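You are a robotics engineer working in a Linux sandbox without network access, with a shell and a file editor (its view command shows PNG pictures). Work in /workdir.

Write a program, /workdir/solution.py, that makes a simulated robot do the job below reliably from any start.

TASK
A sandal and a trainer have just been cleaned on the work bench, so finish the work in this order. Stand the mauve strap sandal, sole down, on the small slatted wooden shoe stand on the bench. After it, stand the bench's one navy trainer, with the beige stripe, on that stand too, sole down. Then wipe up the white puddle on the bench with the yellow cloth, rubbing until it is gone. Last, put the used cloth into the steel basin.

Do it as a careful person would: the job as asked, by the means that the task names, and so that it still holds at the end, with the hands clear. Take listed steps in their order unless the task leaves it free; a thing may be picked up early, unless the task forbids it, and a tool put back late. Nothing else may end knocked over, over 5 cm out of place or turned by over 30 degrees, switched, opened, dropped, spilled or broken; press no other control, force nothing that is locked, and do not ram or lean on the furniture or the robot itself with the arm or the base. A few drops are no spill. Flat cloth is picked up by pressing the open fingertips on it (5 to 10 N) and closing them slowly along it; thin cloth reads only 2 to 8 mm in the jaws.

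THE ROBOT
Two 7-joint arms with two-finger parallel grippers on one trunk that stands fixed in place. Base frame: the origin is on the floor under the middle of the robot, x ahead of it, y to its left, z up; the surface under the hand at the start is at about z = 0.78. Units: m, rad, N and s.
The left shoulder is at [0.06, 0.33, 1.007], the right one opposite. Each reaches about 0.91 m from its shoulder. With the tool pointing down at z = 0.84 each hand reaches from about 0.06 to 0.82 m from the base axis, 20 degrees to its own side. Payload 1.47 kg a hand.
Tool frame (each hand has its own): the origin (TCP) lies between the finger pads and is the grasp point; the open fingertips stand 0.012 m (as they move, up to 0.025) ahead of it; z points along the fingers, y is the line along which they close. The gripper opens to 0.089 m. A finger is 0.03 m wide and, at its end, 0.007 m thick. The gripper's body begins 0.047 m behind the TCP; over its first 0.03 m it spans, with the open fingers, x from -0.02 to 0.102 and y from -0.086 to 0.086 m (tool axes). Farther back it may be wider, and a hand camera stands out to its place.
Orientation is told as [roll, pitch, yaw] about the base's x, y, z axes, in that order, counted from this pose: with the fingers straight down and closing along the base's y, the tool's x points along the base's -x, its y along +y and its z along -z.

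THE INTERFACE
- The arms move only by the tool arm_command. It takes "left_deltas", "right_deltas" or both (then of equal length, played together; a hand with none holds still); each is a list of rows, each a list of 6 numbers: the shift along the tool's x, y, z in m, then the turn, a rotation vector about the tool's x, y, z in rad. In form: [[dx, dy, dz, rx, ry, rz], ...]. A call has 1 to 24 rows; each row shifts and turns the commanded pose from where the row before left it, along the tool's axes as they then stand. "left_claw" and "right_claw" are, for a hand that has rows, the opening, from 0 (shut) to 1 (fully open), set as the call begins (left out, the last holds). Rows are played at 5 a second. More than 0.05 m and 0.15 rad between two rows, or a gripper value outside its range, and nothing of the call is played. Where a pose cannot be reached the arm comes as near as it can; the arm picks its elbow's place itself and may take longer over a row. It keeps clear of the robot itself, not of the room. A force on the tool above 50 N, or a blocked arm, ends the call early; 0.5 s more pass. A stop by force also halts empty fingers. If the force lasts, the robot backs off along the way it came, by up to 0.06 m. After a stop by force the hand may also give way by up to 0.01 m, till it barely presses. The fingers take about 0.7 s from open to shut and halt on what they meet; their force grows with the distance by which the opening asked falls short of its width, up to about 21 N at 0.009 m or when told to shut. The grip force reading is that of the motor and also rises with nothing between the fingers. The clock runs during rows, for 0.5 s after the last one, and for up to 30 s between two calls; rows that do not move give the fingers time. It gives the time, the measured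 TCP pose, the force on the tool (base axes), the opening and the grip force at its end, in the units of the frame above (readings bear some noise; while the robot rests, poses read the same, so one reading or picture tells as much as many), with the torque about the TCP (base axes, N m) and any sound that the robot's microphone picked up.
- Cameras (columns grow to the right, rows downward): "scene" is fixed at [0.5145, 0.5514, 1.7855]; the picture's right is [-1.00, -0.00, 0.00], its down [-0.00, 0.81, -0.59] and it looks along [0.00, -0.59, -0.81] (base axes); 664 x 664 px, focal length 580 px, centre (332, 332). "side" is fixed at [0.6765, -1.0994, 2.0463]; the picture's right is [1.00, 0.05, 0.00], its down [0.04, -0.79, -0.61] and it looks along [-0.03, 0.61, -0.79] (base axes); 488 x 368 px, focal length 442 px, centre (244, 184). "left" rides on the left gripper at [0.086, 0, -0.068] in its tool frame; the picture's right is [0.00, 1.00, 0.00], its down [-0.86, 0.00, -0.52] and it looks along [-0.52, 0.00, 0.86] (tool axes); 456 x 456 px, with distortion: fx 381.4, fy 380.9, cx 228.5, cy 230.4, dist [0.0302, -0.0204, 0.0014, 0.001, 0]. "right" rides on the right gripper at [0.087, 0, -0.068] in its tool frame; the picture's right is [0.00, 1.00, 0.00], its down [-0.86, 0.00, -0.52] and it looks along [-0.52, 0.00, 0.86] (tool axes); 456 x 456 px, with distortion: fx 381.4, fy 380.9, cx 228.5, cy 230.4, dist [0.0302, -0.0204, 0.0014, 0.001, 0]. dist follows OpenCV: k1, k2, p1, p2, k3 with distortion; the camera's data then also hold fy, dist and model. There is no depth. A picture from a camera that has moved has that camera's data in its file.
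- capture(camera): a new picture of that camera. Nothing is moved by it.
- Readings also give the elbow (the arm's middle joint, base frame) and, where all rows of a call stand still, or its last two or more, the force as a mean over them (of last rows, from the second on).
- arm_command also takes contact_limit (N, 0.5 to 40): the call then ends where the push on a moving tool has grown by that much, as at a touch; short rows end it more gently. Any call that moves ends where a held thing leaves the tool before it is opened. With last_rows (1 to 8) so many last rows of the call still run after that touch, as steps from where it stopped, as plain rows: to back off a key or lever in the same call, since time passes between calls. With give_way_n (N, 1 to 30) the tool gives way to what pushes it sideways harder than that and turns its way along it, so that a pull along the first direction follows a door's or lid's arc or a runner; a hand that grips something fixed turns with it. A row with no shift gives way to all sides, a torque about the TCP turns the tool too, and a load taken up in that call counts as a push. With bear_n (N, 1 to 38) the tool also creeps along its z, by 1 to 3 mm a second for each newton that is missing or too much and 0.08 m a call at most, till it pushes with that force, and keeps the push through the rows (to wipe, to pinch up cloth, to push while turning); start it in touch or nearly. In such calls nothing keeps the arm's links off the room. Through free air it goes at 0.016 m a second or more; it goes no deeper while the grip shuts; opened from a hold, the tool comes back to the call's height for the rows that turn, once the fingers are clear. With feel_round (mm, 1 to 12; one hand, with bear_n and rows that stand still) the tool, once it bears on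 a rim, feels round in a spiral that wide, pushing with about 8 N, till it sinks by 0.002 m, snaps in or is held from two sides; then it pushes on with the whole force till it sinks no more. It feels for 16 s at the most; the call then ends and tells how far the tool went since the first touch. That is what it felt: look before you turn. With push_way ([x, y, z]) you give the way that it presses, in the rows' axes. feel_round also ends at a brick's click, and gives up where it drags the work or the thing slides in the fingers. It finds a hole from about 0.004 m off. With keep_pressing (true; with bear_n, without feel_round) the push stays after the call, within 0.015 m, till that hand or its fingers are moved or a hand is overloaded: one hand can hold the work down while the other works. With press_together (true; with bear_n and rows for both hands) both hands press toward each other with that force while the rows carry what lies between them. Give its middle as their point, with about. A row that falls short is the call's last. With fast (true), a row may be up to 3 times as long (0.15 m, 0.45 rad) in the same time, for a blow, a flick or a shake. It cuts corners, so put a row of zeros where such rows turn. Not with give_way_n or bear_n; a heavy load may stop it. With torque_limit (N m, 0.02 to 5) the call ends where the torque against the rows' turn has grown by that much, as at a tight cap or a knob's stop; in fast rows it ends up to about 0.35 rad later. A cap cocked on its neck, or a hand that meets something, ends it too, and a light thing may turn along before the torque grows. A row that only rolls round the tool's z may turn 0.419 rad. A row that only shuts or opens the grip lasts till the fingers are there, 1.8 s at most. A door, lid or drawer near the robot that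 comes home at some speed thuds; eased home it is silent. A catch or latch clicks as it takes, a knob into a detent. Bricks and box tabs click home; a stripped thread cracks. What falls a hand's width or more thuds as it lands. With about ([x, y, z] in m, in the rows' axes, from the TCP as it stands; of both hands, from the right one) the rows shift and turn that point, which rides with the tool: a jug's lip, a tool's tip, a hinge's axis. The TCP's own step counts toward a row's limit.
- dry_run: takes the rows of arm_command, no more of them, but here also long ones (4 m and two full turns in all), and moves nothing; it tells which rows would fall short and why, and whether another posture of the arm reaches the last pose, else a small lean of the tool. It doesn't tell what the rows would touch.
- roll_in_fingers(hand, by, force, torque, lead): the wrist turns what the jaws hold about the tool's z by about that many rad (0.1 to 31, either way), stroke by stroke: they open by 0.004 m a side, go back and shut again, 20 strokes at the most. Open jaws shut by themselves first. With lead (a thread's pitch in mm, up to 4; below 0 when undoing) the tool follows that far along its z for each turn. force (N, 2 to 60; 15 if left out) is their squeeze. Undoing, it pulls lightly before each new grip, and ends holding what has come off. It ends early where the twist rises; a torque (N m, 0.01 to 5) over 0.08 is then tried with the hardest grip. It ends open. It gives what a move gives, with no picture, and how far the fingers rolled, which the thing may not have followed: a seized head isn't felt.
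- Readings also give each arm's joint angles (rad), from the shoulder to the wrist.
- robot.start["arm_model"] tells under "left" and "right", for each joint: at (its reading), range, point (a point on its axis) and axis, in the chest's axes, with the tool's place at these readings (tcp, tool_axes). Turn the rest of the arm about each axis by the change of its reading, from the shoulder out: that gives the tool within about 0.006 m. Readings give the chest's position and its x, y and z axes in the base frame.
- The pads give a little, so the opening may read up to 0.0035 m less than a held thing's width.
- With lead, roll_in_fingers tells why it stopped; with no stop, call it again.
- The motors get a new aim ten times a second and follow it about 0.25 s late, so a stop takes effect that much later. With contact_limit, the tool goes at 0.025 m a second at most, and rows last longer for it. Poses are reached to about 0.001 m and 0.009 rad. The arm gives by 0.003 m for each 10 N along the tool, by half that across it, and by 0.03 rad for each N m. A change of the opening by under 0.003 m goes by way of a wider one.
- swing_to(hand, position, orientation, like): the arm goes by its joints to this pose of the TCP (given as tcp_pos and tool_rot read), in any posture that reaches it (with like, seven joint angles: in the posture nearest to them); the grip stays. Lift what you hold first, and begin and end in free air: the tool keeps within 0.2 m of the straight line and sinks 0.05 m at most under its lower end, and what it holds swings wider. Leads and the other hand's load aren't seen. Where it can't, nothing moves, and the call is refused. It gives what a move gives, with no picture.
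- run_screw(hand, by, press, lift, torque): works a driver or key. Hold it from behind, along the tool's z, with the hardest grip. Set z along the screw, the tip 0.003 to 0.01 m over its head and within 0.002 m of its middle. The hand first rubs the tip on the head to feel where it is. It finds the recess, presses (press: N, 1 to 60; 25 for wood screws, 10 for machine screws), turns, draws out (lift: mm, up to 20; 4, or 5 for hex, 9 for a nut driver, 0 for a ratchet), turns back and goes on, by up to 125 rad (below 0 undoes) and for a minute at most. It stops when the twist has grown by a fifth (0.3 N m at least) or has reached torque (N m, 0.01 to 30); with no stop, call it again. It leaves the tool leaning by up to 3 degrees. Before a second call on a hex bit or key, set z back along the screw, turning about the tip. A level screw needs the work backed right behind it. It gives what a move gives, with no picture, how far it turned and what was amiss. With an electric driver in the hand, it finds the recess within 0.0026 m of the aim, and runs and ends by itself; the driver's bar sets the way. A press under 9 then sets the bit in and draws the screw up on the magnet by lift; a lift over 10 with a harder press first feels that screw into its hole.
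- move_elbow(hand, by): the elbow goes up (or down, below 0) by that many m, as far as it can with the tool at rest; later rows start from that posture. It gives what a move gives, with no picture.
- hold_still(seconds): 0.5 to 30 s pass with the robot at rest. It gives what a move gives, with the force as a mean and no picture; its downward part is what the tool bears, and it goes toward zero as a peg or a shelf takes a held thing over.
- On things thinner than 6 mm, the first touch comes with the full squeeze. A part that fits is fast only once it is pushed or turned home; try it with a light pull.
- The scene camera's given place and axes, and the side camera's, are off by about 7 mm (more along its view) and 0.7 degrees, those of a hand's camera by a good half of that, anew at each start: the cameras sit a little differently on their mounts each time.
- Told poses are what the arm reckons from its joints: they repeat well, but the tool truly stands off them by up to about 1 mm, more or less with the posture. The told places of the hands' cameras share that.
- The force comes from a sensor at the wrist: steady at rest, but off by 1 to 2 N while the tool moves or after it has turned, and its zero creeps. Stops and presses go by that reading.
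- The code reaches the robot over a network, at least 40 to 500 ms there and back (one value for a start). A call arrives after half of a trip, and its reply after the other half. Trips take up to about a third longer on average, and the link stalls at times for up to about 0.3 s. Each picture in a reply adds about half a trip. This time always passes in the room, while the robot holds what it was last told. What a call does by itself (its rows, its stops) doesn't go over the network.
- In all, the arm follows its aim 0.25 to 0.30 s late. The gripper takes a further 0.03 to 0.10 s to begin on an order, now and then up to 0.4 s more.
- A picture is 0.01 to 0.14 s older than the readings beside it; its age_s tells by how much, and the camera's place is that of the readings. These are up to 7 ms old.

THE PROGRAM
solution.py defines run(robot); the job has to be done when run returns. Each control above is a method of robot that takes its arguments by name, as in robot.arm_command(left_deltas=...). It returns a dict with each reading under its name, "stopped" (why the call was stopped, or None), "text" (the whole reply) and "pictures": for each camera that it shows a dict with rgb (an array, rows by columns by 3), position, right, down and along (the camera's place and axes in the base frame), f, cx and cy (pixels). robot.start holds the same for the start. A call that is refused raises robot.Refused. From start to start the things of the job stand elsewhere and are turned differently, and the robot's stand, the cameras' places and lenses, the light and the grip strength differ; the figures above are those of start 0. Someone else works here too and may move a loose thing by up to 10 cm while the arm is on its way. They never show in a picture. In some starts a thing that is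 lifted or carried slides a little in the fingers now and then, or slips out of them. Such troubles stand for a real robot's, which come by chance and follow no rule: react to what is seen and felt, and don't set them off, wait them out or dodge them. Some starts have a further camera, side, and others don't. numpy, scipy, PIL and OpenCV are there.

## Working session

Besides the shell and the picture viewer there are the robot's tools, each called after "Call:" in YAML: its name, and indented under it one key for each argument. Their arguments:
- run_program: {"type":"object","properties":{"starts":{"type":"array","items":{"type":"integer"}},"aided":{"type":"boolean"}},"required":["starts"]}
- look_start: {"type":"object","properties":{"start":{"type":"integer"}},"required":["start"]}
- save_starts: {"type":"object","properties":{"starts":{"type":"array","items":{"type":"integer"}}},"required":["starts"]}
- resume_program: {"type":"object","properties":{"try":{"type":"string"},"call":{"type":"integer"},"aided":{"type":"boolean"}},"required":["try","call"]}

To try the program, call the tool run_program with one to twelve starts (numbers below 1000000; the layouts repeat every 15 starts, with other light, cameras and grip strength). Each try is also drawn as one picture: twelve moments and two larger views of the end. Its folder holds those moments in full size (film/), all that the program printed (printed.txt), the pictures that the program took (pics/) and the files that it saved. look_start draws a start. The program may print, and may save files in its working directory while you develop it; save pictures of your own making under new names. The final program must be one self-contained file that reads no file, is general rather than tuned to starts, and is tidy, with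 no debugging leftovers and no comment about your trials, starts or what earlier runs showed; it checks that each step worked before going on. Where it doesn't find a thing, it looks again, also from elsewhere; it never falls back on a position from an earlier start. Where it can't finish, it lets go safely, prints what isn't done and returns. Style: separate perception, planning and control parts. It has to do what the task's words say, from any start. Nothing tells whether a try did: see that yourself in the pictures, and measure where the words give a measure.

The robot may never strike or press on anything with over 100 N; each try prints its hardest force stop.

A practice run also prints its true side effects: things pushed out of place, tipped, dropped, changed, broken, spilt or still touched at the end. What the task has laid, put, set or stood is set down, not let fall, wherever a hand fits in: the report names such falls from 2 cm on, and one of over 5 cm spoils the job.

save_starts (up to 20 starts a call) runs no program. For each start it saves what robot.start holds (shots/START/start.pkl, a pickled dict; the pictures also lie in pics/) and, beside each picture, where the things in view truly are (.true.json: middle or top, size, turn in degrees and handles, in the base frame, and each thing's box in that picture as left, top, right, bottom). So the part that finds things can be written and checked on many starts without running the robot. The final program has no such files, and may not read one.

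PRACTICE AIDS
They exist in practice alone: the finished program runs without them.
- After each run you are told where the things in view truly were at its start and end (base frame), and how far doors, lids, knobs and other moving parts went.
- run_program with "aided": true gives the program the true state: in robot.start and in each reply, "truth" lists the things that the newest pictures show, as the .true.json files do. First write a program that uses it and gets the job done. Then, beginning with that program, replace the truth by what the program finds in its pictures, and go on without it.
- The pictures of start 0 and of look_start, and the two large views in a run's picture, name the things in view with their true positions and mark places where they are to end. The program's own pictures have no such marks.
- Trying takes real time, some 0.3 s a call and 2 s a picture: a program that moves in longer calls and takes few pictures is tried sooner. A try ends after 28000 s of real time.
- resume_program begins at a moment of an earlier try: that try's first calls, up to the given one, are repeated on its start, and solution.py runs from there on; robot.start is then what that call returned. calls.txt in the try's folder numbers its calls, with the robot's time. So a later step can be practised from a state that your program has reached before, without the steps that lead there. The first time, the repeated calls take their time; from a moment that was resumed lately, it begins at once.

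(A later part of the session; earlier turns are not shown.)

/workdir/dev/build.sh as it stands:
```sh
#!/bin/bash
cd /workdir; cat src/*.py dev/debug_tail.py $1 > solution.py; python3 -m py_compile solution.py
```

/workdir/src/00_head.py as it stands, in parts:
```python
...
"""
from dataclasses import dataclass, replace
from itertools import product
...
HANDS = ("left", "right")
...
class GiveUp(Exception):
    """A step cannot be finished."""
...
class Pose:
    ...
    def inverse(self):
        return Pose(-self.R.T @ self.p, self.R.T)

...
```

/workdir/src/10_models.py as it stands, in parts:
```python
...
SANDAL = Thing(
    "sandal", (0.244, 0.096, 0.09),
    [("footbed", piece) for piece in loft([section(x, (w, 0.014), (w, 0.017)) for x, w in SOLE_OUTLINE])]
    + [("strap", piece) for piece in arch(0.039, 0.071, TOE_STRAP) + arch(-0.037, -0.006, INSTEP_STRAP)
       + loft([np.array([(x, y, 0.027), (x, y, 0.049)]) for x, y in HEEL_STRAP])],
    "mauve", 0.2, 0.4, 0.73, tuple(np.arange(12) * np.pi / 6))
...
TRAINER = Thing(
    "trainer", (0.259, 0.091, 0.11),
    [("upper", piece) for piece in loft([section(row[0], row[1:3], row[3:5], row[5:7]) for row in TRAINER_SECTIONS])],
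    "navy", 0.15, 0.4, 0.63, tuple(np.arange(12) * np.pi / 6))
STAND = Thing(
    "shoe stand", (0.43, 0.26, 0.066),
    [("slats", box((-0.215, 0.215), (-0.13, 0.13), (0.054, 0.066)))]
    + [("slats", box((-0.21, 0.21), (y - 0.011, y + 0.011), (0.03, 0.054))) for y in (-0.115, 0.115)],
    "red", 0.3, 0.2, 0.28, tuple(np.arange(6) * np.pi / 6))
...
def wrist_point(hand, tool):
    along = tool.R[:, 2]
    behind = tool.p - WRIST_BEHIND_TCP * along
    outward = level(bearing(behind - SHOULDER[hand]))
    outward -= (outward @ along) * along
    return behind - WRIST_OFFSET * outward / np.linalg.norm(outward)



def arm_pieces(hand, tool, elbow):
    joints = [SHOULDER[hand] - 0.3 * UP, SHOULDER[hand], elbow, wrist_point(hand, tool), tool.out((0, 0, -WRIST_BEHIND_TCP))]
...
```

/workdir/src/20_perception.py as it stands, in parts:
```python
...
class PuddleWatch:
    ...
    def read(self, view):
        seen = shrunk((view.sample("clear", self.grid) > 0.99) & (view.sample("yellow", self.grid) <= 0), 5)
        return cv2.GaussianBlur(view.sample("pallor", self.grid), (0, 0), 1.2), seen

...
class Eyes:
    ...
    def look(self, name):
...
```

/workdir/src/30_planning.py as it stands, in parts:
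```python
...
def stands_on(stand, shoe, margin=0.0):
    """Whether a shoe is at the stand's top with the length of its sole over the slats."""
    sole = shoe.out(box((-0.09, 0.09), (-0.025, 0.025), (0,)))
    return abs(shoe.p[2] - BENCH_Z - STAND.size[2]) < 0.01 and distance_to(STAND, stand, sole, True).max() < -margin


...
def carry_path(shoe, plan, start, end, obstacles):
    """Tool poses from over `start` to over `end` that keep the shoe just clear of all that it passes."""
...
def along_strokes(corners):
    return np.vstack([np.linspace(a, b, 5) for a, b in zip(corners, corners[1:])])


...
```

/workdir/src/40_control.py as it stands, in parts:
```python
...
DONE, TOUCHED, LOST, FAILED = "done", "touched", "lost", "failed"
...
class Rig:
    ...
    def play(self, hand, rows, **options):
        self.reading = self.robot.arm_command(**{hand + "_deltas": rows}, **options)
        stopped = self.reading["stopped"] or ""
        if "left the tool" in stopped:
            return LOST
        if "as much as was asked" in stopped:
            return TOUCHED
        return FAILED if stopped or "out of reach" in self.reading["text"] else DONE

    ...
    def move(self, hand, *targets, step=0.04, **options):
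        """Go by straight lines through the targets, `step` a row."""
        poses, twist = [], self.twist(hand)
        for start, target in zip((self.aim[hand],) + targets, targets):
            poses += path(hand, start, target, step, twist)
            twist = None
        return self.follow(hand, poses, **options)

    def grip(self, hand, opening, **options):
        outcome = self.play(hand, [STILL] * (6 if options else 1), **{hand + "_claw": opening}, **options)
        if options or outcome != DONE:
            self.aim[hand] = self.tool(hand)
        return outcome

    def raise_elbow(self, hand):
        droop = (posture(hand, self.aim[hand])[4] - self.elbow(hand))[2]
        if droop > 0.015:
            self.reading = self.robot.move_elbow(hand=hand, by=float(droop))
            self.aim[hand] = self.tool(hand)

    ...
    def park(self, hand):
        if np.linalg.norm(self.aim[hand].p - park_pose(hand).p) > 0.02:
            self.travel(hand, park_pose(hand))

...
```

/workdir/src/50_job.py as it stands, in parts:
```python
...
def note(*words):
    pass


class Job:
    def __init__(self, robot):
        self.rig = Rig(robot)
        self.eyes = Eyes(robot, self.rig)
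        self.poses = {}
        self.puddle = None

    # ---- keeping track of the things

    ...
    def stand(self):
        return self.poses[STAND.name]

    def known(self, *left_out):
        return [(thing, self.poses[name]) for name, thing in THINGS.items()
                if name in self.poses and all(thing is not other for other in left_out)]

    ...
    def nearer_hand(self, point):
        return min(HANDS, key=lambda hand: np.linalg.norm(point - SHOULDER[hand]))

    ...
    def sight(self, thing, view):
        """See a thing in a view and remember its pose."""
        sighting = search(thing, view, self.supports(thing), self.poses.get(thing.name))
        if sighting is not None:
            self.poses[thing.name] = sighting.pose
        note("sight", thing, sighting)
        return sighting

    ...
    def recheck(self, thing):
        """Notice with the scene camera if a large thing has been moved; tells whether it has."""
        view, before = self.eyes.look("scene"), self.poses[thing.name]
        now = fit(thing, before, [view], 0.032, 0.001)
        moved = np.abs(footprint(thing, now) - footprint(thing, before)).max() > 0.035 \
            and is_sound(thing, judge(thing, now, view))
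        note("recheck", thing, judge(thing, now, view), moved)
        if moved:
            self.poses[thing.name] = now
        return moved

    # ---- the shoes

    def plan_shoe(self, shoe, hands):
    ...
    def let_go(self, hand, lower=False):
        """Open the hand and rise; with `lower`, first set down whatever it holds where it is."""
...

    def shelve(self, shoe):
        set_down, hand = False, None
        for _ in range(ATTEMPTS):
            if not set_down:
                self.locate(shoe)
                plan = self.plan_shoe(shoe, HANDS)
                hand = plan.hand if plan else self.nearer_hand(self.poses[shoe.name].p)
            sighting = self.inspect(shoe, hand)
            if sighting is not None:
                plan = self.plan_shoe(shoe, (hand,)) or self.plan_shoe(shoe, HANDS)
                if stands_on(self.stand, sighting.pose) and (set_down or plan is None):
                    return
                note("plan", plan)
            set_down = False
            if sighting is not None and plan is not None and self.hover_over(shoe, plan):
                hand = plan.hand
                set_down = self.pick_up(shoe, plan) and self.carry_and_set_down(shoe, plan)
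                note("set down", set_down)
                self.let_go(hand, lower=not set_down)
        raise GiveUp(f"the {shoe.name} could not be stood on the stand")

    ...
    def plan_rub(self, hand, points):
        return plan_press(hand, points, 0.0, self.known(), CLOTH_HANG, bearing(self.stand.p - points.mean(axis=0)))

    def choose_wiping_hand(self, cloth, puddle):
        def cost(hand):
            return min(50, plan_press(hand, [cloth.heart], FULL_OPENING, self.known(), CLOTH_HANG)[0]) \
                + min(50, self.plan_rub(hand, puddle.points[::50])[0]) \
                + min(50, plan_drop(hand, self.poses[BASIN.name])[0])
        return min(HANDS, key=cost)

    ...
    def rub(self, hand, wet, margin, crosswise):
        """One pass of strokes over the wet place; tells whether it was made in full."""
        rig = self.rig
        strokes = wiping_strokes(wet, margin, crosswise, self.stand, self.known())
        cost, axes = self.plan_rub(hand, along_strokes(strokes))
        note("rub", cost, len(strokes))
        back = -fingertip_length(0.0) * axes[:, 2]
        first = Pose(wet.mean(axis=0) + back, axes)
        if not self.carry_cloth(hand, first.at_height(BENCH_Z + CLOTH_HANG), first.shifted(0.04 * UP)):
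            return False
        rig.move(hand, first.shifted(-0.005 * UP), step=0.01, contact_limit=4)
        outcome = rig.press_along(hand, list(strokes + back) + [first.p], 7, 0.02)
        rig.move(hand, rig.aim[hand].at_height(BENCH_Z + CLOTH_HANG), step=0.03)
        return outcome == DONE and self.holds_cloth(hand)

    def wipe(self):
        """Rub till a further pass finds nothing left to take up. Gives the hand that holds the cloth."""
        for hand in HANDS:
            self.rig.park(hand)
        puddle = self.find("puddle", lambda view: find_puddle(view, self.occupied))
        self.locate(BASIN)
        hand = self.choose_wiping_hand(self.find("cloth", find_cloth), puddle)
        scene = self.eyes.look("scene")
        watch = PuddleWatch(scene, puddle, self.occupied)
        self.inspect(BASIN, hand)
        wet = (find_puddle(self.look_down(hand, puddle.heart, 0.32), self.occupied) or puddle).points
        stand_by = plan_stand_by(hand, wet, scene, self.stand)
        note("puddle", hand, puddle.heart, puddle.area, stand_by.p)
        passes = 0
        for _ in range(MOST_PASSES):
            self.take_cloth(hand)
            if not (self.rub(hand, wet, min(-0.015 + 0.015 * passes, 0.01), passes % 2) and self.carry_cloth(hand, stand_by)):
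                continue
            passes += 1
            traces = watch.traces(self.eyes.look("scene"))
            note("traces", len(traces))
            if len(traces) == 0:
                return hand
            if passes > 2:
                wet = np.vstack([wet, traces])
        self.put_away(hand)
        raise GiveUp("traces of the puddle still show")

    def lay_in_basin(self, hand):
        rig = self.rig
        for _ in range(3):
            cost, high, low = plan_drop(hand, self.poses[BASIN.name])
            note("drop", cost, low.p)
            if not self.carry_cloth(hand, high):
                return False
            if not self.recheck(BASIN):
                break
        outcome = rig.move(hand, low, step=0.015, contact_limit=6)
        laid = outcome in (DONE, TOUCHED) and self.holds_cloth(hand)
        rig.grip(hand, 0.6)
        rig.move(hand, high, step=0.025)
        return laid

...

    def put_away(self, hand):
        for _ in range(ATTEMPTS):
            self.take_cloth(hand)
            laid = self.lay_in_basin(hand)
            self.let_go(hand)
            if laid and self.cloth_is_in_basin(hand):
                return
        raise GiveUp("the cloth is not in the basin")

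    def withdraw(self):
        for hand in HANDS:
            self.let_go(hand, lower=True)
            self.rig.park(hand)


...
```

```bash
cd /workdir; for s in 110 111 112; do echo == $s; grep -v "^   " runs/008_start$s/log.txt | cut -c1-200; grep STOP runs/008_start$s/log.txt | cut -c1-60,200-400; done; ls runs/008_start110; cat runs/008_start112/printed.txt
```

```text
== 110
[13] sight shoe stand [ 0.875 -0.027  0.78 ] 90deg m0.79 k0.88 a0.96 s1.00 ERR [ 2. 18.  0.] -180 tilt None
[13] sight shoe stand [ 0.875 -0.027  0.78 ] 91deg m0.79 k0.87 a0.96 s1.00 ERR [ 2. 18.  0.] -179 tilt None
[21] sight shoe stand [ 0.856 -0.024  0.78 ] 89deg m0.44 k0.59 a1.00 s0.93 ERR [-1. -1.  0.] 179 tilt 0
[21] sight sandal [0.762 0.294 0.78 ] -172deg m0.90 k0.41 a0.83 s1.00 ERR [ 5. -4.  0.] -1 tilt 0
[21] sight trainer [0.59  0.159 0.78 ] 2deg m0.76 k0.63 a0.95 s1.00 ERR [-10.  -1.   0.] 2 tilt 0
[21] sight basin [ 0.716 -0.409  0.78 ] 0deg m1.00 k1.00 a0.81 s1.00 ERR [2. 2. 0.] 91 tilt 0
[21] sight sandal [0.762 0.294 0.78 ] -172deg m0.89 k0.41 a0.84 s1.00 ERR [ 5. -4.  0.] -1 tilt 0
[28] sight sandal [0.769 0.291 0.78 ] -173deg m0.94 k0.41 a0.85 s1.00 ERR [-1.  0.  0.] -2 tilt 0
[28] plan left hold hd 180 lean 20.0>40.0 slot [0.13  0.015 0.066] 81 cost 8.43
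[33] hover sandal [0.768 0.289 0.78 ] -172deg m0.91 k0.46 a0.83 s0.97 ERR [1. 2. 0.] -1 tilt 0
[48] recheck shoe stand [ 0.856 -0.024  0.78 ] 91deg m0.59 k0.67 a0.96 s0.74 ERR [-1. -1.  0.] -179 tilt 0 False
[54] set down True
[60] sight sandal [0.849 0.103 0.846] 174deg m0.81 k0.40 a0.65 s1.00 ERR [3. 1. 0.] -2 tilt 0
[60] sight trainer [0.59 0.16 0.78] 3deg m0.78 k0.66 a0.97 s1.00 ERR [-10.   0.   0.] 3 tilt 0
[72] sight trainer [0.602 0.162 0.78 ] 1deg m0.77 k0.57 a0.95 s1.00 ERR [2. 2. 0.] 1 tilt 0
[72] plan right hold hd 0 lean -26.0>-26.0 slot [-0.15   0.015  0.066] -90 cost 3.72
[78] hover trainer [0.6   0.161 0.78 ] 0deg m0.81 k0.65 a0.90 s0.79 ERR [0. 1. 0.] 0 tilt 0
[87] set down False
[92] sight trainer [0.574 0.163 0.78 ] 3deg m0.83 k0.72 a0.90 s0.88 ERR [-9. -1.  0.] 2 tilt 0
[96] sight trainer [0.582 0.166 0.78 ] 1deg m0.77 k0.55 a0.87 s1.00 ERR [-1.  2.  0.] 0 tilt 0
[96] plan right hold hd 0 lean -26.0>-26.0 slot [-0.15   0.015  0.066] -90 cost 3.85
[101] hover trainer [0.582 0.165 0.78 ] 2deg m0.80 k0.64 a0.89 s0.79 ERR [-1.  1.  0.] 1 tilt 0
[115] recheck shoe stand [ 0.856 -0.024  0.78 ] 90deg m0.50 k0.58 a0.97 s0.96 ERR [-1. -1.  0.] -180 tilt 0 False
[118] set down True
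[123] sight trainer [ 0.841 -0.171  0.846] 0deg m0.80 k0.64 a0.93 s1.00 ERR [3. 2. 0.] 0 tilt 0
      89 arm_ r {'contact_limit': 5} p[0.5748, 0.1618, 0.881changed by as much as was asked; the  
      118 arm_ r {'contact_limit': 5} p[0.8273, -0.1755, 0.9 changed by as much as was asked; the  
== 111
[18] sight shoe stand [0.591 0.237 0.78 ] 89deg m0.72 k0.80 a0.99 s1.00 ERR [-12. -16.   0.] 179 tilt None
[18] sight shoe stand [0.591 0.237 0.78 ] 89deg m0.72 k0.80 a0.98 s1.00 ERR [-12. -16.   0.] 179 tilt None
[23] sight shoe stand [0.608 0.232 0.78 ] 90deg m0.44 k0.63 a1.00 s0.99 ERR [-7.  1.  0.] 180 tilt 0
[23] sight sandal [0.472 0.631 0.78 ] -63deg m0.87 k0.40 a0.90 s1.00 ERR [-1.  6.  0.] 0 tilt 0
[23] sight trainer [0.346 0.412 0.78 ] 1deg m0.78 k0.65 a0.94 s0.90 ERR [-4.  2.  0.] 1 tilt 0
[23] sight basin [ 0.791 -0.159  0.78 ] 0deg m0.99 k1.00 a0.94 s1.00 ERR [  2. -11.   0.] 178 tilt 0
[23] sight sandal [0.471 0.63  0.78 ] -63deg m0.87 k0.38 a0.91 s1.00 ERR [-1.  5.  0.] -0 tilt 0
[29] sight sandal [0.467 0.63  0.78 ] -63deg m0.94 k0.41 a0.85 s1.00 ERR [-3.  2.  0.] -0 tilt 0
[29] plan left hold hd 180 lean -0.0>-0.0 slot [ 0.13  -0.     0.066] 90 cost 1.75
[35] hover sandal [0.466 0.626 0.78 ] -64deg m0.93 k0.37 a0.78 s0.91 ERR [ 1. -1.  0.] -1 tilt 0
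[51] recheck shoe stand [0.608 0.229 0.78 ] 89deg m0.54 k0.60 a0.97 s0.59 ERR [-4.  1.  0.] 179 tilt 0 False
[57] set down True
[62] sight sandal [0.609 0.359 0.846] 171deg m0.87 k0.38 a0.72 s1.00 ERR [ 1. -4.  0.] -2 tilt 0
[62] sight trainer [0.344 0.413 0.78 ] 2deg m0.77 k0.64 a0.95 s0.94 ERR [-6.  3.  0.] 2 tilt 0
[64] sight trainer [0.348 0.413 0.78 ] 1deg m0.77 k0.58 a0.77 s1.00 ERR [-2.  3.  0.] 1 tilt 0
[64] plan left hold hd 0 lean -0.0>-0.0 slot [-0.13  -0.     0.066] -90 cost 1.02
[68] hover trainer [0.322 0.475 0.78 ] 9deg m0.84 k0.72 a0.78 s0.57 ERR [  0. -11.   0.] 1 tilt 0
[68] sight trainer [0.318 0.497 0.78 ] 9deg m0.82 k0.68 a0.84 s0.91 ERR [ 5. -8.  0.] 0 tilt 0
[71] sight trainer [0.312 0.507 0.78 ] 10deg m0.77 k0.57 a0.78 s1.00 ERR [0. 3. 0.] 1 tilt 0
[71] plan left hold hd 0 lean -0.0>-0.0 slot [-0.13  -0.     0.066] -90 cost 1.21
[74] hover trainer [0.313 0.504 0.78 ] 9deg m0.81 k0.62 a0.76 s0.74 ERR [1. 0. 0.] 0 tilt 0
[90] recheck shoe stand [0.608 0.229 0.78 ] 89deg m0.38 k0.45 a0.98 s0.95 ERR [-4.  1.  0.] 179 tilt 0 False
[92] set down True
[97] sight trainer [0.606 0.107 0.846] 1deg m0.91 k0.87 a0.93 s1.00 ERR [3. 3. 0.] 1 tilt 0
      92 arm_ l {'contact_limit': 5} p[0.595, 0.102, 0.913] ged by as much as was asked; the c 
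== 112
[19] sight shoe stand [ 0.707 -0.15   0.78 ] 91deg m0.71 k0.80 a0.98 s1.00 ERR [-25.  -0.   0.] -179 tilt None
[19] sight shoe stand [ 0.707 -0.15   0.78 ] 91deg m0.71 k0.80 a0.99 s1.00 ERR [-25.  -0.   0.] -179 tilt None
[26] sight shoe stand [ 0.708 -0.177  0.78 ] 90deg m0.43 k0.59 a1.00 s0.96 ERR [2. 1. 0.] -180 tilt 0
[26] sight sandal [0.616 0.176 0.78 ] -7deg m0.90 k0.37 a0.84 s1.00 ERR [ 1. -6.  0.] 2 tilt 0
[26] sight trainer [ 0.45 -0.    0.78] 2deg m0.77 k0.64 a0.96 s1.00 ERR [  0. -10.   0.] 2 tilt 0
[26] sight basin [ 0.832 -0.588  0.78 ] 0deg m0.98 k0.99 a0.96 s1.00 ERR [-2.  8.  0.] 41 tilt 0
[26] sight sandal [0.616 0.177 0.78 ] -7deg m0.89 k0.36 a0.84 s1.00 ERR [ 1. -5.  0.] 2 tilt 0
[34] sight sandal [0.618 0.184 0.78 ] -9deg m0.93 k0.41 a0.82 s1.00 ERR [2. 1. 0.] 0 tilt 0
[34] plan left hold hd 0 lean -10.0>-20.0 slot [ 0.15  -0.     0.066] -90 cost 2.40
[38] hover sandal [0.617 0.184 0.78 ] -8deg m0.95 k0.50 a0.82 s0.91 ERR [0. 2. 0.] 1 tilt 0
[55] recheck shoe stand [ 0.707 -0.179  0.78 ] 90deg m0.54 k0.61 a0.95 s0.64 ERR [4. 0. 0.] 180 tilt 0 False
[61] set down True
[67] sight sandal [ 0.713 -0.028  0.846] -2deg m0.93 k0.39 a0.47 s1.00 ERR [ 2. -1. -0.] -2 tilt 0
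[67] sight trainer [ 0.449 -0.001  0.78 ] 3deg m0.87 k0.82 a0.95 s0.62 ERR [ -1. -11.   0.] 3 tilt 0
[80] sight trainer [0.451 0.011 0.78 ] 1deg m0.80 k0.63 a0.94 s1.00 ERR [1. 1. 0.] 1 tilt 0
[80] plan right hold hd 0 lean -0.0>-0.0 slot [-0.13   0.     0.066] -90 cost 1.01
[86] hover trainer [0.448 0.01  0.78 ] 1deg m0.89 k0.80 a0.66 s0.74 ERR [-2.  0.  0.] 1 tilt 0
[98] set down False
[100] sight trainer [0.436 0.001 0.78 ] 2deg m0.77 k0.64 a0.96 s1.00 ERR [  1. -10.   0.] 2 tilt 0
[104] sight trainer [0.436 0.012 0.78 ] 1deg m0.81 k0.63 a0.86 s1.00 ERR [1. 1. 0.] 1 tilt 0
[104] plan right hold hd 0 lean -0.0>-0.0 slot [-0.13   0.     0.066] -90 cost 1.03
[109] hover trainer [0.432 0.01  0.78 ] 1deg m0.89 k0.79 a0.63 s0.79 ERR [-3. -1.  0.] 1 tilt 0
[119] set down False
[124] sight trainer [0.418 0.002 0.78 ] 2deg m0.84 k0.74 a0.94 s0.81 ERR [ -1. -11.   0.] 2 tilt 0
[128] sight trainer [0.418 0.014 0.78 ] 1deg m0.79 k0.59 a0.82 s1.00 ERR [-1.  1.  0.] 1 tilt 0
[128] plan right hold hd 0 lean -0.0>-0.0 slot [-0.13   0.     0.066] -90 cost 1.06
[133] hover trainer [0.417 0.012 0.78 ] 1deg m0.90 k0.82 a0.63 s0.79 ERR [-2. -1.  0.] 1 tilt 0
[147] recheck shoe stand [ 0.708 -0.183  0.78 ] 90deg m0.42 k0.48 a0.97 s0.96 ERR [8. 1. 0.] -180 tilt 0 False
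[150] set down True
[156] sight trainer [ 0.712 -0.305  0.846] 0deg m0.82 k0.68 a0.93 s1.00 ERR [ 3.  1. -0.] 0 tilt 0
      98 arm_ r  p[0.4556, -0.0241, 1.029] w0.0 F[0.4, 0.9, pose is now th 
      120 arm_ r {'contact_limit': 5} p[0.4115, 0.0113, 0.88 changed by as much as was asked; the  
      150 arm_ r {'contact_limit': 5} p[0.6959, -0.3067, 0.9ool changed by as much as was asked; the  
calls.txt
film
film.png
log.txt
pics
pics.pkl
printed.txt
solution.py
Not done: (dev) shoes only
```

```bash
cd /workdir; cat dev/common.py dev/mont.py; ls dev; nproc; free -g
```

```text
import sys, pickle, json, glob, time
sys.path.insert(0,'/workdir/dev')
_src=''.join(open(f).read() for f in sorted(glob.glob('/workdir/src/*.py')))
exec(compile(_src,'solution','exec'))
from mont import mont
NAMES={'sandal':'mauve sandal','trainer':'navy trainer','shoe stand':'slatted shoe stand','basin':'steel basin'}
def truth(s):
    seen={}
    for f in sorted(glob.glob(f'/workdir/shots/{s}/pics/*.true.json')):
        for t in json.load(open(f))['things']: seen[t['name']]=t
    return seen
def true_pose(T,thing):
    t=T[NAMES[thing.name]]; c=t.get('centre',t.get('top')); z=t.get('foot_top_z',[0.78])[0]
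    return upright((c[0],c[1],z),np.radians(t['yaw']+(0 if thing is STAND else 90)))
def toolpose(st,h): return Pose(np.array(st[h+'_tcp_pos']),Rotation.from_euler('xyz',st[h+'_tool_rot']).as_matrix()@np.diag([-1.,1,-1]))
def pieces_of(st,cam):
    out=[]
    for h in HANDS:
        T=toolpose(st,h); out+=[T.out(p) for p in finger_pieces(st[h+'_gripper_width'])]
        if cam!=h:
            out+=[T.out(p) for p in GRIPPER_BODY]
            j=[SHOULDER[h]-0.3*UP,SHOULDER[h],np.array(st[h+'_elbow']),wrist_point(h,T),T.out([0,0,-0.25])]
            cube=box(*[(-0.06,0.06)]*3)
            if cam not in HANDS: out+=[np.vstack([a+cube,b+cube]) for a,b in zip(j,j[1:])]
    return out
def overlay(rgb,view,thing,pose,col=(0,255,0)):
    w,m=view.silhouette(thing,pose)
    for k in m.values():
        cs,_=cv2.findContours(k.astype(np.uint8),cv2.RETR_LIST,cv2.CHAIN_APPROX_NONE,offset=(w[1].start,w[0].start)); cv2.drawContours(rgb,cs,-1,col,1)
    return rgb
import sys, pickle
from PIL import Image
def mont(ims, out, cols=3, size=None):
    ims=[Image.fromarray(i) if not isinstance(i,Image.Image) else i for i in ims]
    w,h = size or ims[0].size
    rows=(len(ims)+cols-1)//cols
    m=Image.new('RGB',(w*cols,h*rows))
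    for k,i in enumerate(ims): m.paste(i.resize((w,h),Image.LANCZOS) if i.size!=(w,h) else i,((k%cols)*w,(k//cols)*h))
    m.save(out)
if __name__=='__main__':
    P=pickle.load(open(sys.argv[1],'rb'))
    idx=eval(sys.argv[2]); cols=int(sys.argv[3]) if len(sys.argv)>3 else 3
    sz=int(sys.argv[4]) if len(sys.argv)>4 else 456
    mont([P[i]['rgb'] for i in idx],'view/m.png',cols,(sz,sz))
a1.py
a2.py
a3.py
a4.py
a5.py
a6.py
a7.py
a8.py
build.sh
cal0.pkl
common.py
debug_tail.py
e1.py
e2.py
e3.py
fit_shapes.py
geo.py
lib.py
mont.py
shoes_only.py
t_plan.py
t_plan2.py
t_plan3.py
t_search.py
t_watch.py
2
               total        used        free      shared  buff/cache   available
Mem:               3           0           3           0           0           3
Swap:              0           0           0
```

```bash
cd /workdir; grep -A14 "^\[78\] hover" runs/008_start110/log.txt | cut -c1-330; echo; grep -A24 "^\[86\] hover" runs/008_start112/log.txt | cut -c1-400 | head -14; grep -A10 "^\[109\] hover" runs/008_start112/log.txt | cut -c1-330; grep -A10 "^\[133\] hover" runs/008_start112/log.txt | cut -c1-330
```

```text
[78] hover trainer [0.6   0.161 0.78 ] 0deg m0.81 k0.65 a0.90 s0.79 ERR [0. 1. 0.] 0 tilt 0
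      80 arm_ r  p[0.5899, 0.1609, 0.8974] w0.0888 F[-1.6, -1.9, 2.2] q[0.803, 0.731, 0.031, 1.311, -0.475, 0.834, 1.089]  
      83 arm_ r {'contact_limit': 5} p[0.5898, 0.161, 0.8426] w0.0888 F[0.2, -0.2, -0.1] q[0.813, 0.803, 0.007, 1.347, -0.503, 0.731, 1.141]  
      85 arm_ r {'right_claw': 0.0} p[0.5899, 0.1614, 0.8435] w0.0769 F[1.4, -0.3, 1.2] q[0.813, 0.801, 0.007, 1.349, -0.506, 0.73, 1.138]  
      87 arm_ r  p[0.5747, 0.1619, 0.8813] w0.0615 F[-0.7, 0.6, 0.9] q[0.827, 0.712, 0.019, 1.388, -0.492, 0.784, 1.129]  
[87] set down False
      89 arm_ r {'contact_limit': 5} p[0.5748, 0.1618, 0.8813] w0.0615 F[-0.3, 0.9, 0.8] q[0.827, 0.712, 0.017, 1.388, -0.492, 0.784, 1.129] STOP stopped in row 2 (right hand): the force on the tool changed by as much as was asked; the  
      90 arm_ r {'right_claw': 1.0} p[0.5748, 0.1613, 0.8809] w0.0888 F[0.1, 0.2, 0.0] q[0.827, 0.71, 0.017, 1.389, -0.492, 0.782, 1.129]  
      92 arm_ r  p[0.5749, 0.1612, 1.0102] w0.0888 F[-0.1, 0.2, -0.1] q[0.824, 0.62, 0.051, 1.178, -0.419, 1.068, 0.997]  
   pic 11 scene
[92] sight trainer [0.574 0.163 0.78 ] 3deg m0.83 k0.72 a0.90 s0.88 ERR [-9. -1.  0.] 2 tilt 0
      96 arm_ r  p[0.5498, 0.1391, 1.0702] w0.0888 F[-0.2, -0.1, -0.5] q[0.513, 0.323, 0.3, 1.548, -0.15, 0.77, 0.096]  
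   pic 12 right
[96] sight trainer [0.582 0.166 0.78 ] 1deg m0.77 k0.55 a0.87 s1.00 ERR [-1.  2.  0.] 0 tilt 0
[96] plan right hold hd 0 lean -26.0>-26.0 slot [-0.15   0.015  0.066] -90 cost 3.85

[86] hover trainer [0.448 0.01  0.78 ] 1deg m0.89 k0.80 a0.66 s0.74 ERR [-2.  0.  0.] 1 tilt 0
      88 arm_ r  p[0.4402, 0.0099, 0.8959] w0.0888 F[-0.6, 0.4, 0.3] q[0.005, 0.286, 0.777, 1.99, -0.243, 0.96, 0.895]  
      92 arm_ r {'contact_limit': 5} p[0.4404, 0.0095, 0.8409] w0.0888 F[0.3, -0.4, 0.3] q[0.056, 0.382, 0.716, 2.044, -0.337, 0.833, 0.96]  
      93 arm_ r {'right_claw': 0.0} p[0.4407, 0.0094, 0.8412] w0.0785 F[-0.5, -1.1, 2.5] q[0.056, 0.382, 0.716, 2.042, -0.339, 0.833, 0.962]  
      95 arm_ r  p[0.4254, 0.0091, 0.8786] w0.0785 F[0.0, -0.2, -2.5] q[0.023, 0.269, 0.766, 2.059, -0.239, 0.899, 0.916]  
      98 arm_ r  p[0.4556, -0.0241, 1.029] w0.0 F[0.4, 0.9, 0.4] q[-0.052, 0.089, 0.744, 1.785, -0.068, 1.283, 0.695] STOP stopped in row 10 (right hand): the held thing left the tool; the commanded pose is now th 
[98] set down False
      100 arm_ r {'right_claw': 1.0} p[0.4564, -0.0269, 1.027] w0.0883 F[0.4, 0.1, -0.3] q[-0.056, 0.087, 0.74, 1.792, -0.063, 1.281, 0.689]  
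   pic 11 scene
[100] sight trainer [0.436 0.001 0.78 ] 2deg m0.77 k0.64 a0.96 s1.00 ERR [  1. -10.   0.] 2 tilt 0
      104 arm_ r  p[0.4123, -0.0233, 1.068] w0.0883 F[0.0, 0.1, -0.6] q[0.133, -0.478, 0.511, 2.342, 0.401, 0.724, -0.293]  
   pic 12 right
[104] sight trainer [0.436 0.012 0.78 ] 1deg m0.81 k0.63 a0.86 s1.00 ERR [1. 1. 0.] 1 tilt 0
[104] plan right hold hd 0 lean -0.0>-0.0 slot [-0.13   0.     0.066] -90 cost 1.03
[109] hover trainer [0.432 0.01  0.78 ] 1deg m0.89 k0.79 a0.63 s0.79 ERR [-3. -1.  0.] 1 tilt 0
      111 arm_ r  p[0.4224, 0.0106, 0.8966] w0.0883 F[0.7, -0.4, 0.1] q[-0.03, 0.246, 0.831, 2.04, -0.223, 0.948, 0.902]  
      114 arm_ r {'contact_limit': 5} p[0.4222, 0.0101, 0.8408] w0.0883 F[-0.1, 0.2, 0.0] q[0.028, 0.351, 0.763, 2.094, -0.333, 0.819, 0.979]  
      116 arm_ r {'right_claw': 0.0} p[0.4225, 0.0104, 0.8413] w0.0785 F[-0.6, -0.2, 0.0] q[0.028, 0.351, 0.763, 2.093, -0.333, 0.82, 0.979]  
      119 arm_ r  p[0.4106, 0.0112, 0.8879] w0.0497 F[-0.5, -3.9, 15.0] q[-0.014, 0.227, 0.82, 2.084, -0.204, 0.911, 0.911]  
[119] set down False
      120 arm_ r {'contact_limit': 5} p[0.4115, 0.0113, 0.8886] w0.0487 F[2.0, -0.8, 2.1] q[-0.016, 0.227, 0.819, 2.08, -0.197, 0.915, 0.904] STOP stopped in row 1 (right hand): the force on the tool changed by as much as was asked; the  
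      122 arm_ r {'right_claw': 1.0} p[0.411, 0.0115, 0.8876] w0.0883 F[0.2, 0.3, -0.4] q[-0.014, 0.229, 0.819, 2.084, -0.199, 0.909, 0.906]  
      124 arm_ r  p[0.4103, 0.0107, 1.0092] w0.0883 F[0.2, 0.0, -0.1] q[-0.047, 0.059, 0.836, 1.873, -0.037, 1.23, 0.791]  
   pic 14 scene
[124] sight trainer [0.418 0.002 0.78 ] 2deg m0.84 k0.74 a0.94 s0.81 ERR [ -1. -11.   0.] 2 tilt 0
[133] hover trainer [0.417 0.012 0.78 ] 1deg m0.90 k0.82 a0.63 s0.79 ERR [-2. -1.  0.] 1 tilt 0
      135 arm_ r  p[0.4044, 0.0131, 0.8951] w0.0883 F[-0.2, 0.1, -0.1] q[-0.056, 0.208, 0.88, 2.091, -0.209, 0.927, 0.923]  
      138 arm_ r {'contact_limit': 5} p[0.4047, 0.0126, 0.8391] w0.0883 F[0.6, -0.1, 0.3] q[0.009, 0.325, 0.805, 2.143, -0.339, 0.798, 1.012]  
      140 arm_ r {'right_claw': 0.0} p[0.405, 0.0126, 0.8395] w0.0785 F[-0.7, 0.5, -0.3] q[0.01, 0.325, 0.805, 2.142, -0.339, 0.799, 1.012]  
      142 arm_ r  p[0.4051, 0.0121, 0.8779] w0.0785 F[0.3, 0.0, -3.0] q[-0.026, 0.239, 0.846, 2.11, -0.241, 0.887, 0.944]  
      147 arm_ r  p[0.695, -0.3069, 0.9368] w0.0785 F[0.7, -0.4, -2.5] q[-0.323, 0.665, 0.543, 1.281, -0.342, 1.283, 0.218]  
   pic 17 scene
[147] recheck shoe stand [ 0.708 -0.183  0.78 ] 90deg m0.42 k0.48 a0.97 s0.96 ERR [8. 1. 0.] -180 tilt 0 False
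      150 arm_ r {'contact_limit': 5} p[0.6959, -0.3067, 0.9061] w0.0785 F[0.2, -0.1, -1.9] q[-0.323, 0.684, 0.527, 1.339, -0.353, 1.206, 0.227] STOP stopped in row 5 (right hand): the force on the tool changed by as much as was asked; the  
[150] set down True
      152 arm_ r {'right_claw': 1.0} p[0.6959, -0.3067, 0.9063] w0.0888 F[-0.2, 0.1, 0.0] q[-0.323, 0.686, 0.527, 1.337, -0.353, 1.208, 0.227]  
```

View /workdir/runs/008_start112/film.png

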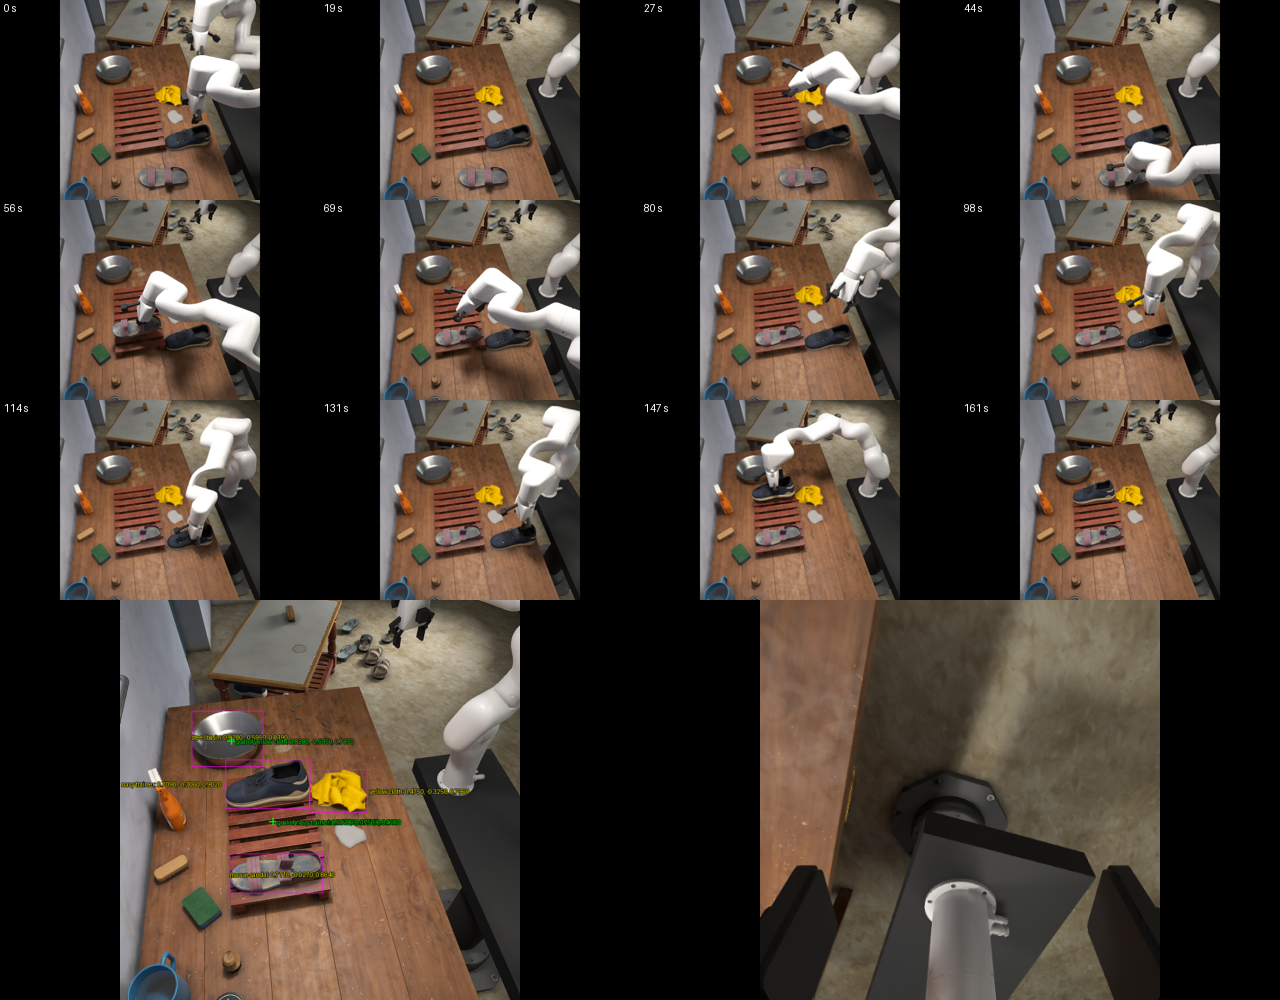

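```bash
cd /workdir; python3 - <<'E'
import re
def sub(path, old, new):
    s=open(path).read(); assert s.count(old)==1, (path, old, s.count(old)); open(path,'w').write(s.replace(old,new))
c='src/40_control.py'; j='src/50_job.py'; p='src/30_planning.py'
sub(c,'''        self.reading = self.robot.arm_command(**{hand + "_deltas": rows}, **options)
''','''        try:
            self.reading = self.robot.arm_command(**{hand + "_deltas": rows}, **options)
        except self.robot.Refused:
            return FAILED
''')
sub(c,'''            self.reading = self.robot.move_elbow(hand=hand, by=float(droop))
''','''            with suppress(self.robot.Refused):
                self.reading = self.robot.move_elbow(hand=hand, by=float(droop))
''')
sub('src/00_head.py','from dataclasses import','from contextlib import suppress\nfrom dataclasses import')
sub('src/10_models.py','np.linalg.norm(outward)\n\n\n\n','np.linalg.norm(outward)\n\n\n')
sub(j,'''        if moved:
            self.poses[thing.name] = now
        return moved
''','''        if moved:
            for other, pose in self.known():
                if other is thing or thing is STAND and stands_on(before, pose):
                    self.poses[other.name] = now @ before.inverse() @ pose
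        return moved
''')
sub(j,'''    def shelve(self, shoe):
        set_down, hand = False, None
        for _ in range(ATTEMPTS):
''','''    def shelve(self, shoe, set_down=False):
        """Bring a shoe to the stand, till a close look shows it standing there after being set down."""
        hand = self.nearer_hand(self.stand.p)
        for _ in range(ATTEMPTS):
''')
sub(j,'''        cost, axes = self.plan_rub(hand, along_strokes(strokes))
        note("rub", cost, len(strokes))
''','''        cost, axes = self.plan_rub(hand, along_strokes(strokes)) if len(strokes) else (np.inf, None)
        note("rub", cost, len(strokes))
        if not np.isfinite(cost):
            raise GiveUp("the puddle is out of reach")
''')
sub(j,'''            note("drop", cost, low.p)
''','''            note("drop", cost, low.p)
            if not np.isfinite(cost):
                raise GiveUp("the basin is out of reach")
''')
sub(j,'''        self.puddle = None
''','''        self.puddle = None
        self.wiping_hand = None
''')
sub(j,'''further pass finds nothing left to take up. Gives the hand that holds the cloth."""''','''further pass finds nothing left to take up."""''')
sub(j,'''        hand = self.choose_wiping_hand(''','''        hand = self.wiping_hand = self.choose_wiping_hand(''')
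sub(j,'''                return hand
            if passes > 2:''','''                return
            if passes > 2:''')
sub(j,'''        self.put_away(hand)
        raise GiveUp("traces''','''        raise GiveUp("traces''')
sub(j,'''    def put_away(self, hand):
''','''    def put_cloth_away(self):
        hand = self.wiping_hand
''')
s=open(j).read()
s=s[:s.index('    def withdraw(self):')]+'''    # ---- the end

    def confirm_shoes(self):
        """See that both shoes are still where they were put, and put them right if not."""
        self.withdraw()
        self.recheck(STAND)
        scene = self.eyes.look("scene")
        for shoe in (SANDAL, TRAINER):
            left_at = self.poses[shoe.name]
            sighting = self.sight(shoe, scene)
            if sighting is None or np.linalg.norm(sighting.pose.p - left_at.p) > 0.03:
                self.shelve(shoe, set_down=True)

    def withdraw(self):
        for hand in HANDS:
            self.let_go(hand, lower=True)
            self.rig.park(hand)


def run(robot):
    job = Job(robot)
    steps = [("find the shoe stand", job.survey),
             ("stand the sandal on the stand", lambda: job.shelve(SANDAL)),
             ("stand the trainer on the stand", lambda: job.shelve(TRAINER)),
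             ("wipe up the puddle", job.wipe),
             ("put the cloth in the basin", job.put_cloth_away),
             ("see that the shoes still stand there", job.confirm_shoes)]
    try:
        while steps:
            steps[0][1]()
            steps.pop(0)
    except GiveUp as reason:
        print(f"Stopped because {reason}. Not done: {'; '.join(name for name, _ in steps)}.")
    finally:
        job.withdraw()
'''
open(j,'w').write(s)
E
cat > dev/inject.py <<'E'

_cas = Job.carry_and_set_down
_done = set()
def _drop(self, shoe, plan):
    if shoe.name in _done: return _cas(self, shoe, plan)
    _done.add(shoe.name)
    rig, hand = self.rig, plan.hand
    seed = int(abs(rig.robot.start['left_tcp_pos'][0] * 1e4) + abs(rig.robot.start['right_tcp_pos'][1] * 1e4))
    share = ([None, 0.0, None, 0.4, 0.0, 0.75][seed % 6] if shoe is SANDAL else [0.0, 0.25, 0.5, 0.75][seed // 6 % 4])
    way = carry_path(shoe, plan, rig.aim[hand], self.stand @ plan.slot @ plan.release, self.known(shoe))
    if share is not None: rig.move(hand, *way[:1 + int(share * len(way))], step=0.03)
    note('INJECT', shoe, share, rig.aim[hand].p)
    rig.grip(hand, 1.0)
    return False
Job.carry_and_set_down = _drop
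ATTEMPTS = 4
def _stop(self): raise GiveUp('(dev) shoes only')
Job.wipe = _stop
E
bash dev/build.sh dev/inject.py; python3 -c "import pyflakes"
```

```text
Traceback (most recent call last):
  File "<string>", line 1, in <module>
    import pyflakes
ModuleNotFoundError: No module named 'pyflakes'
```

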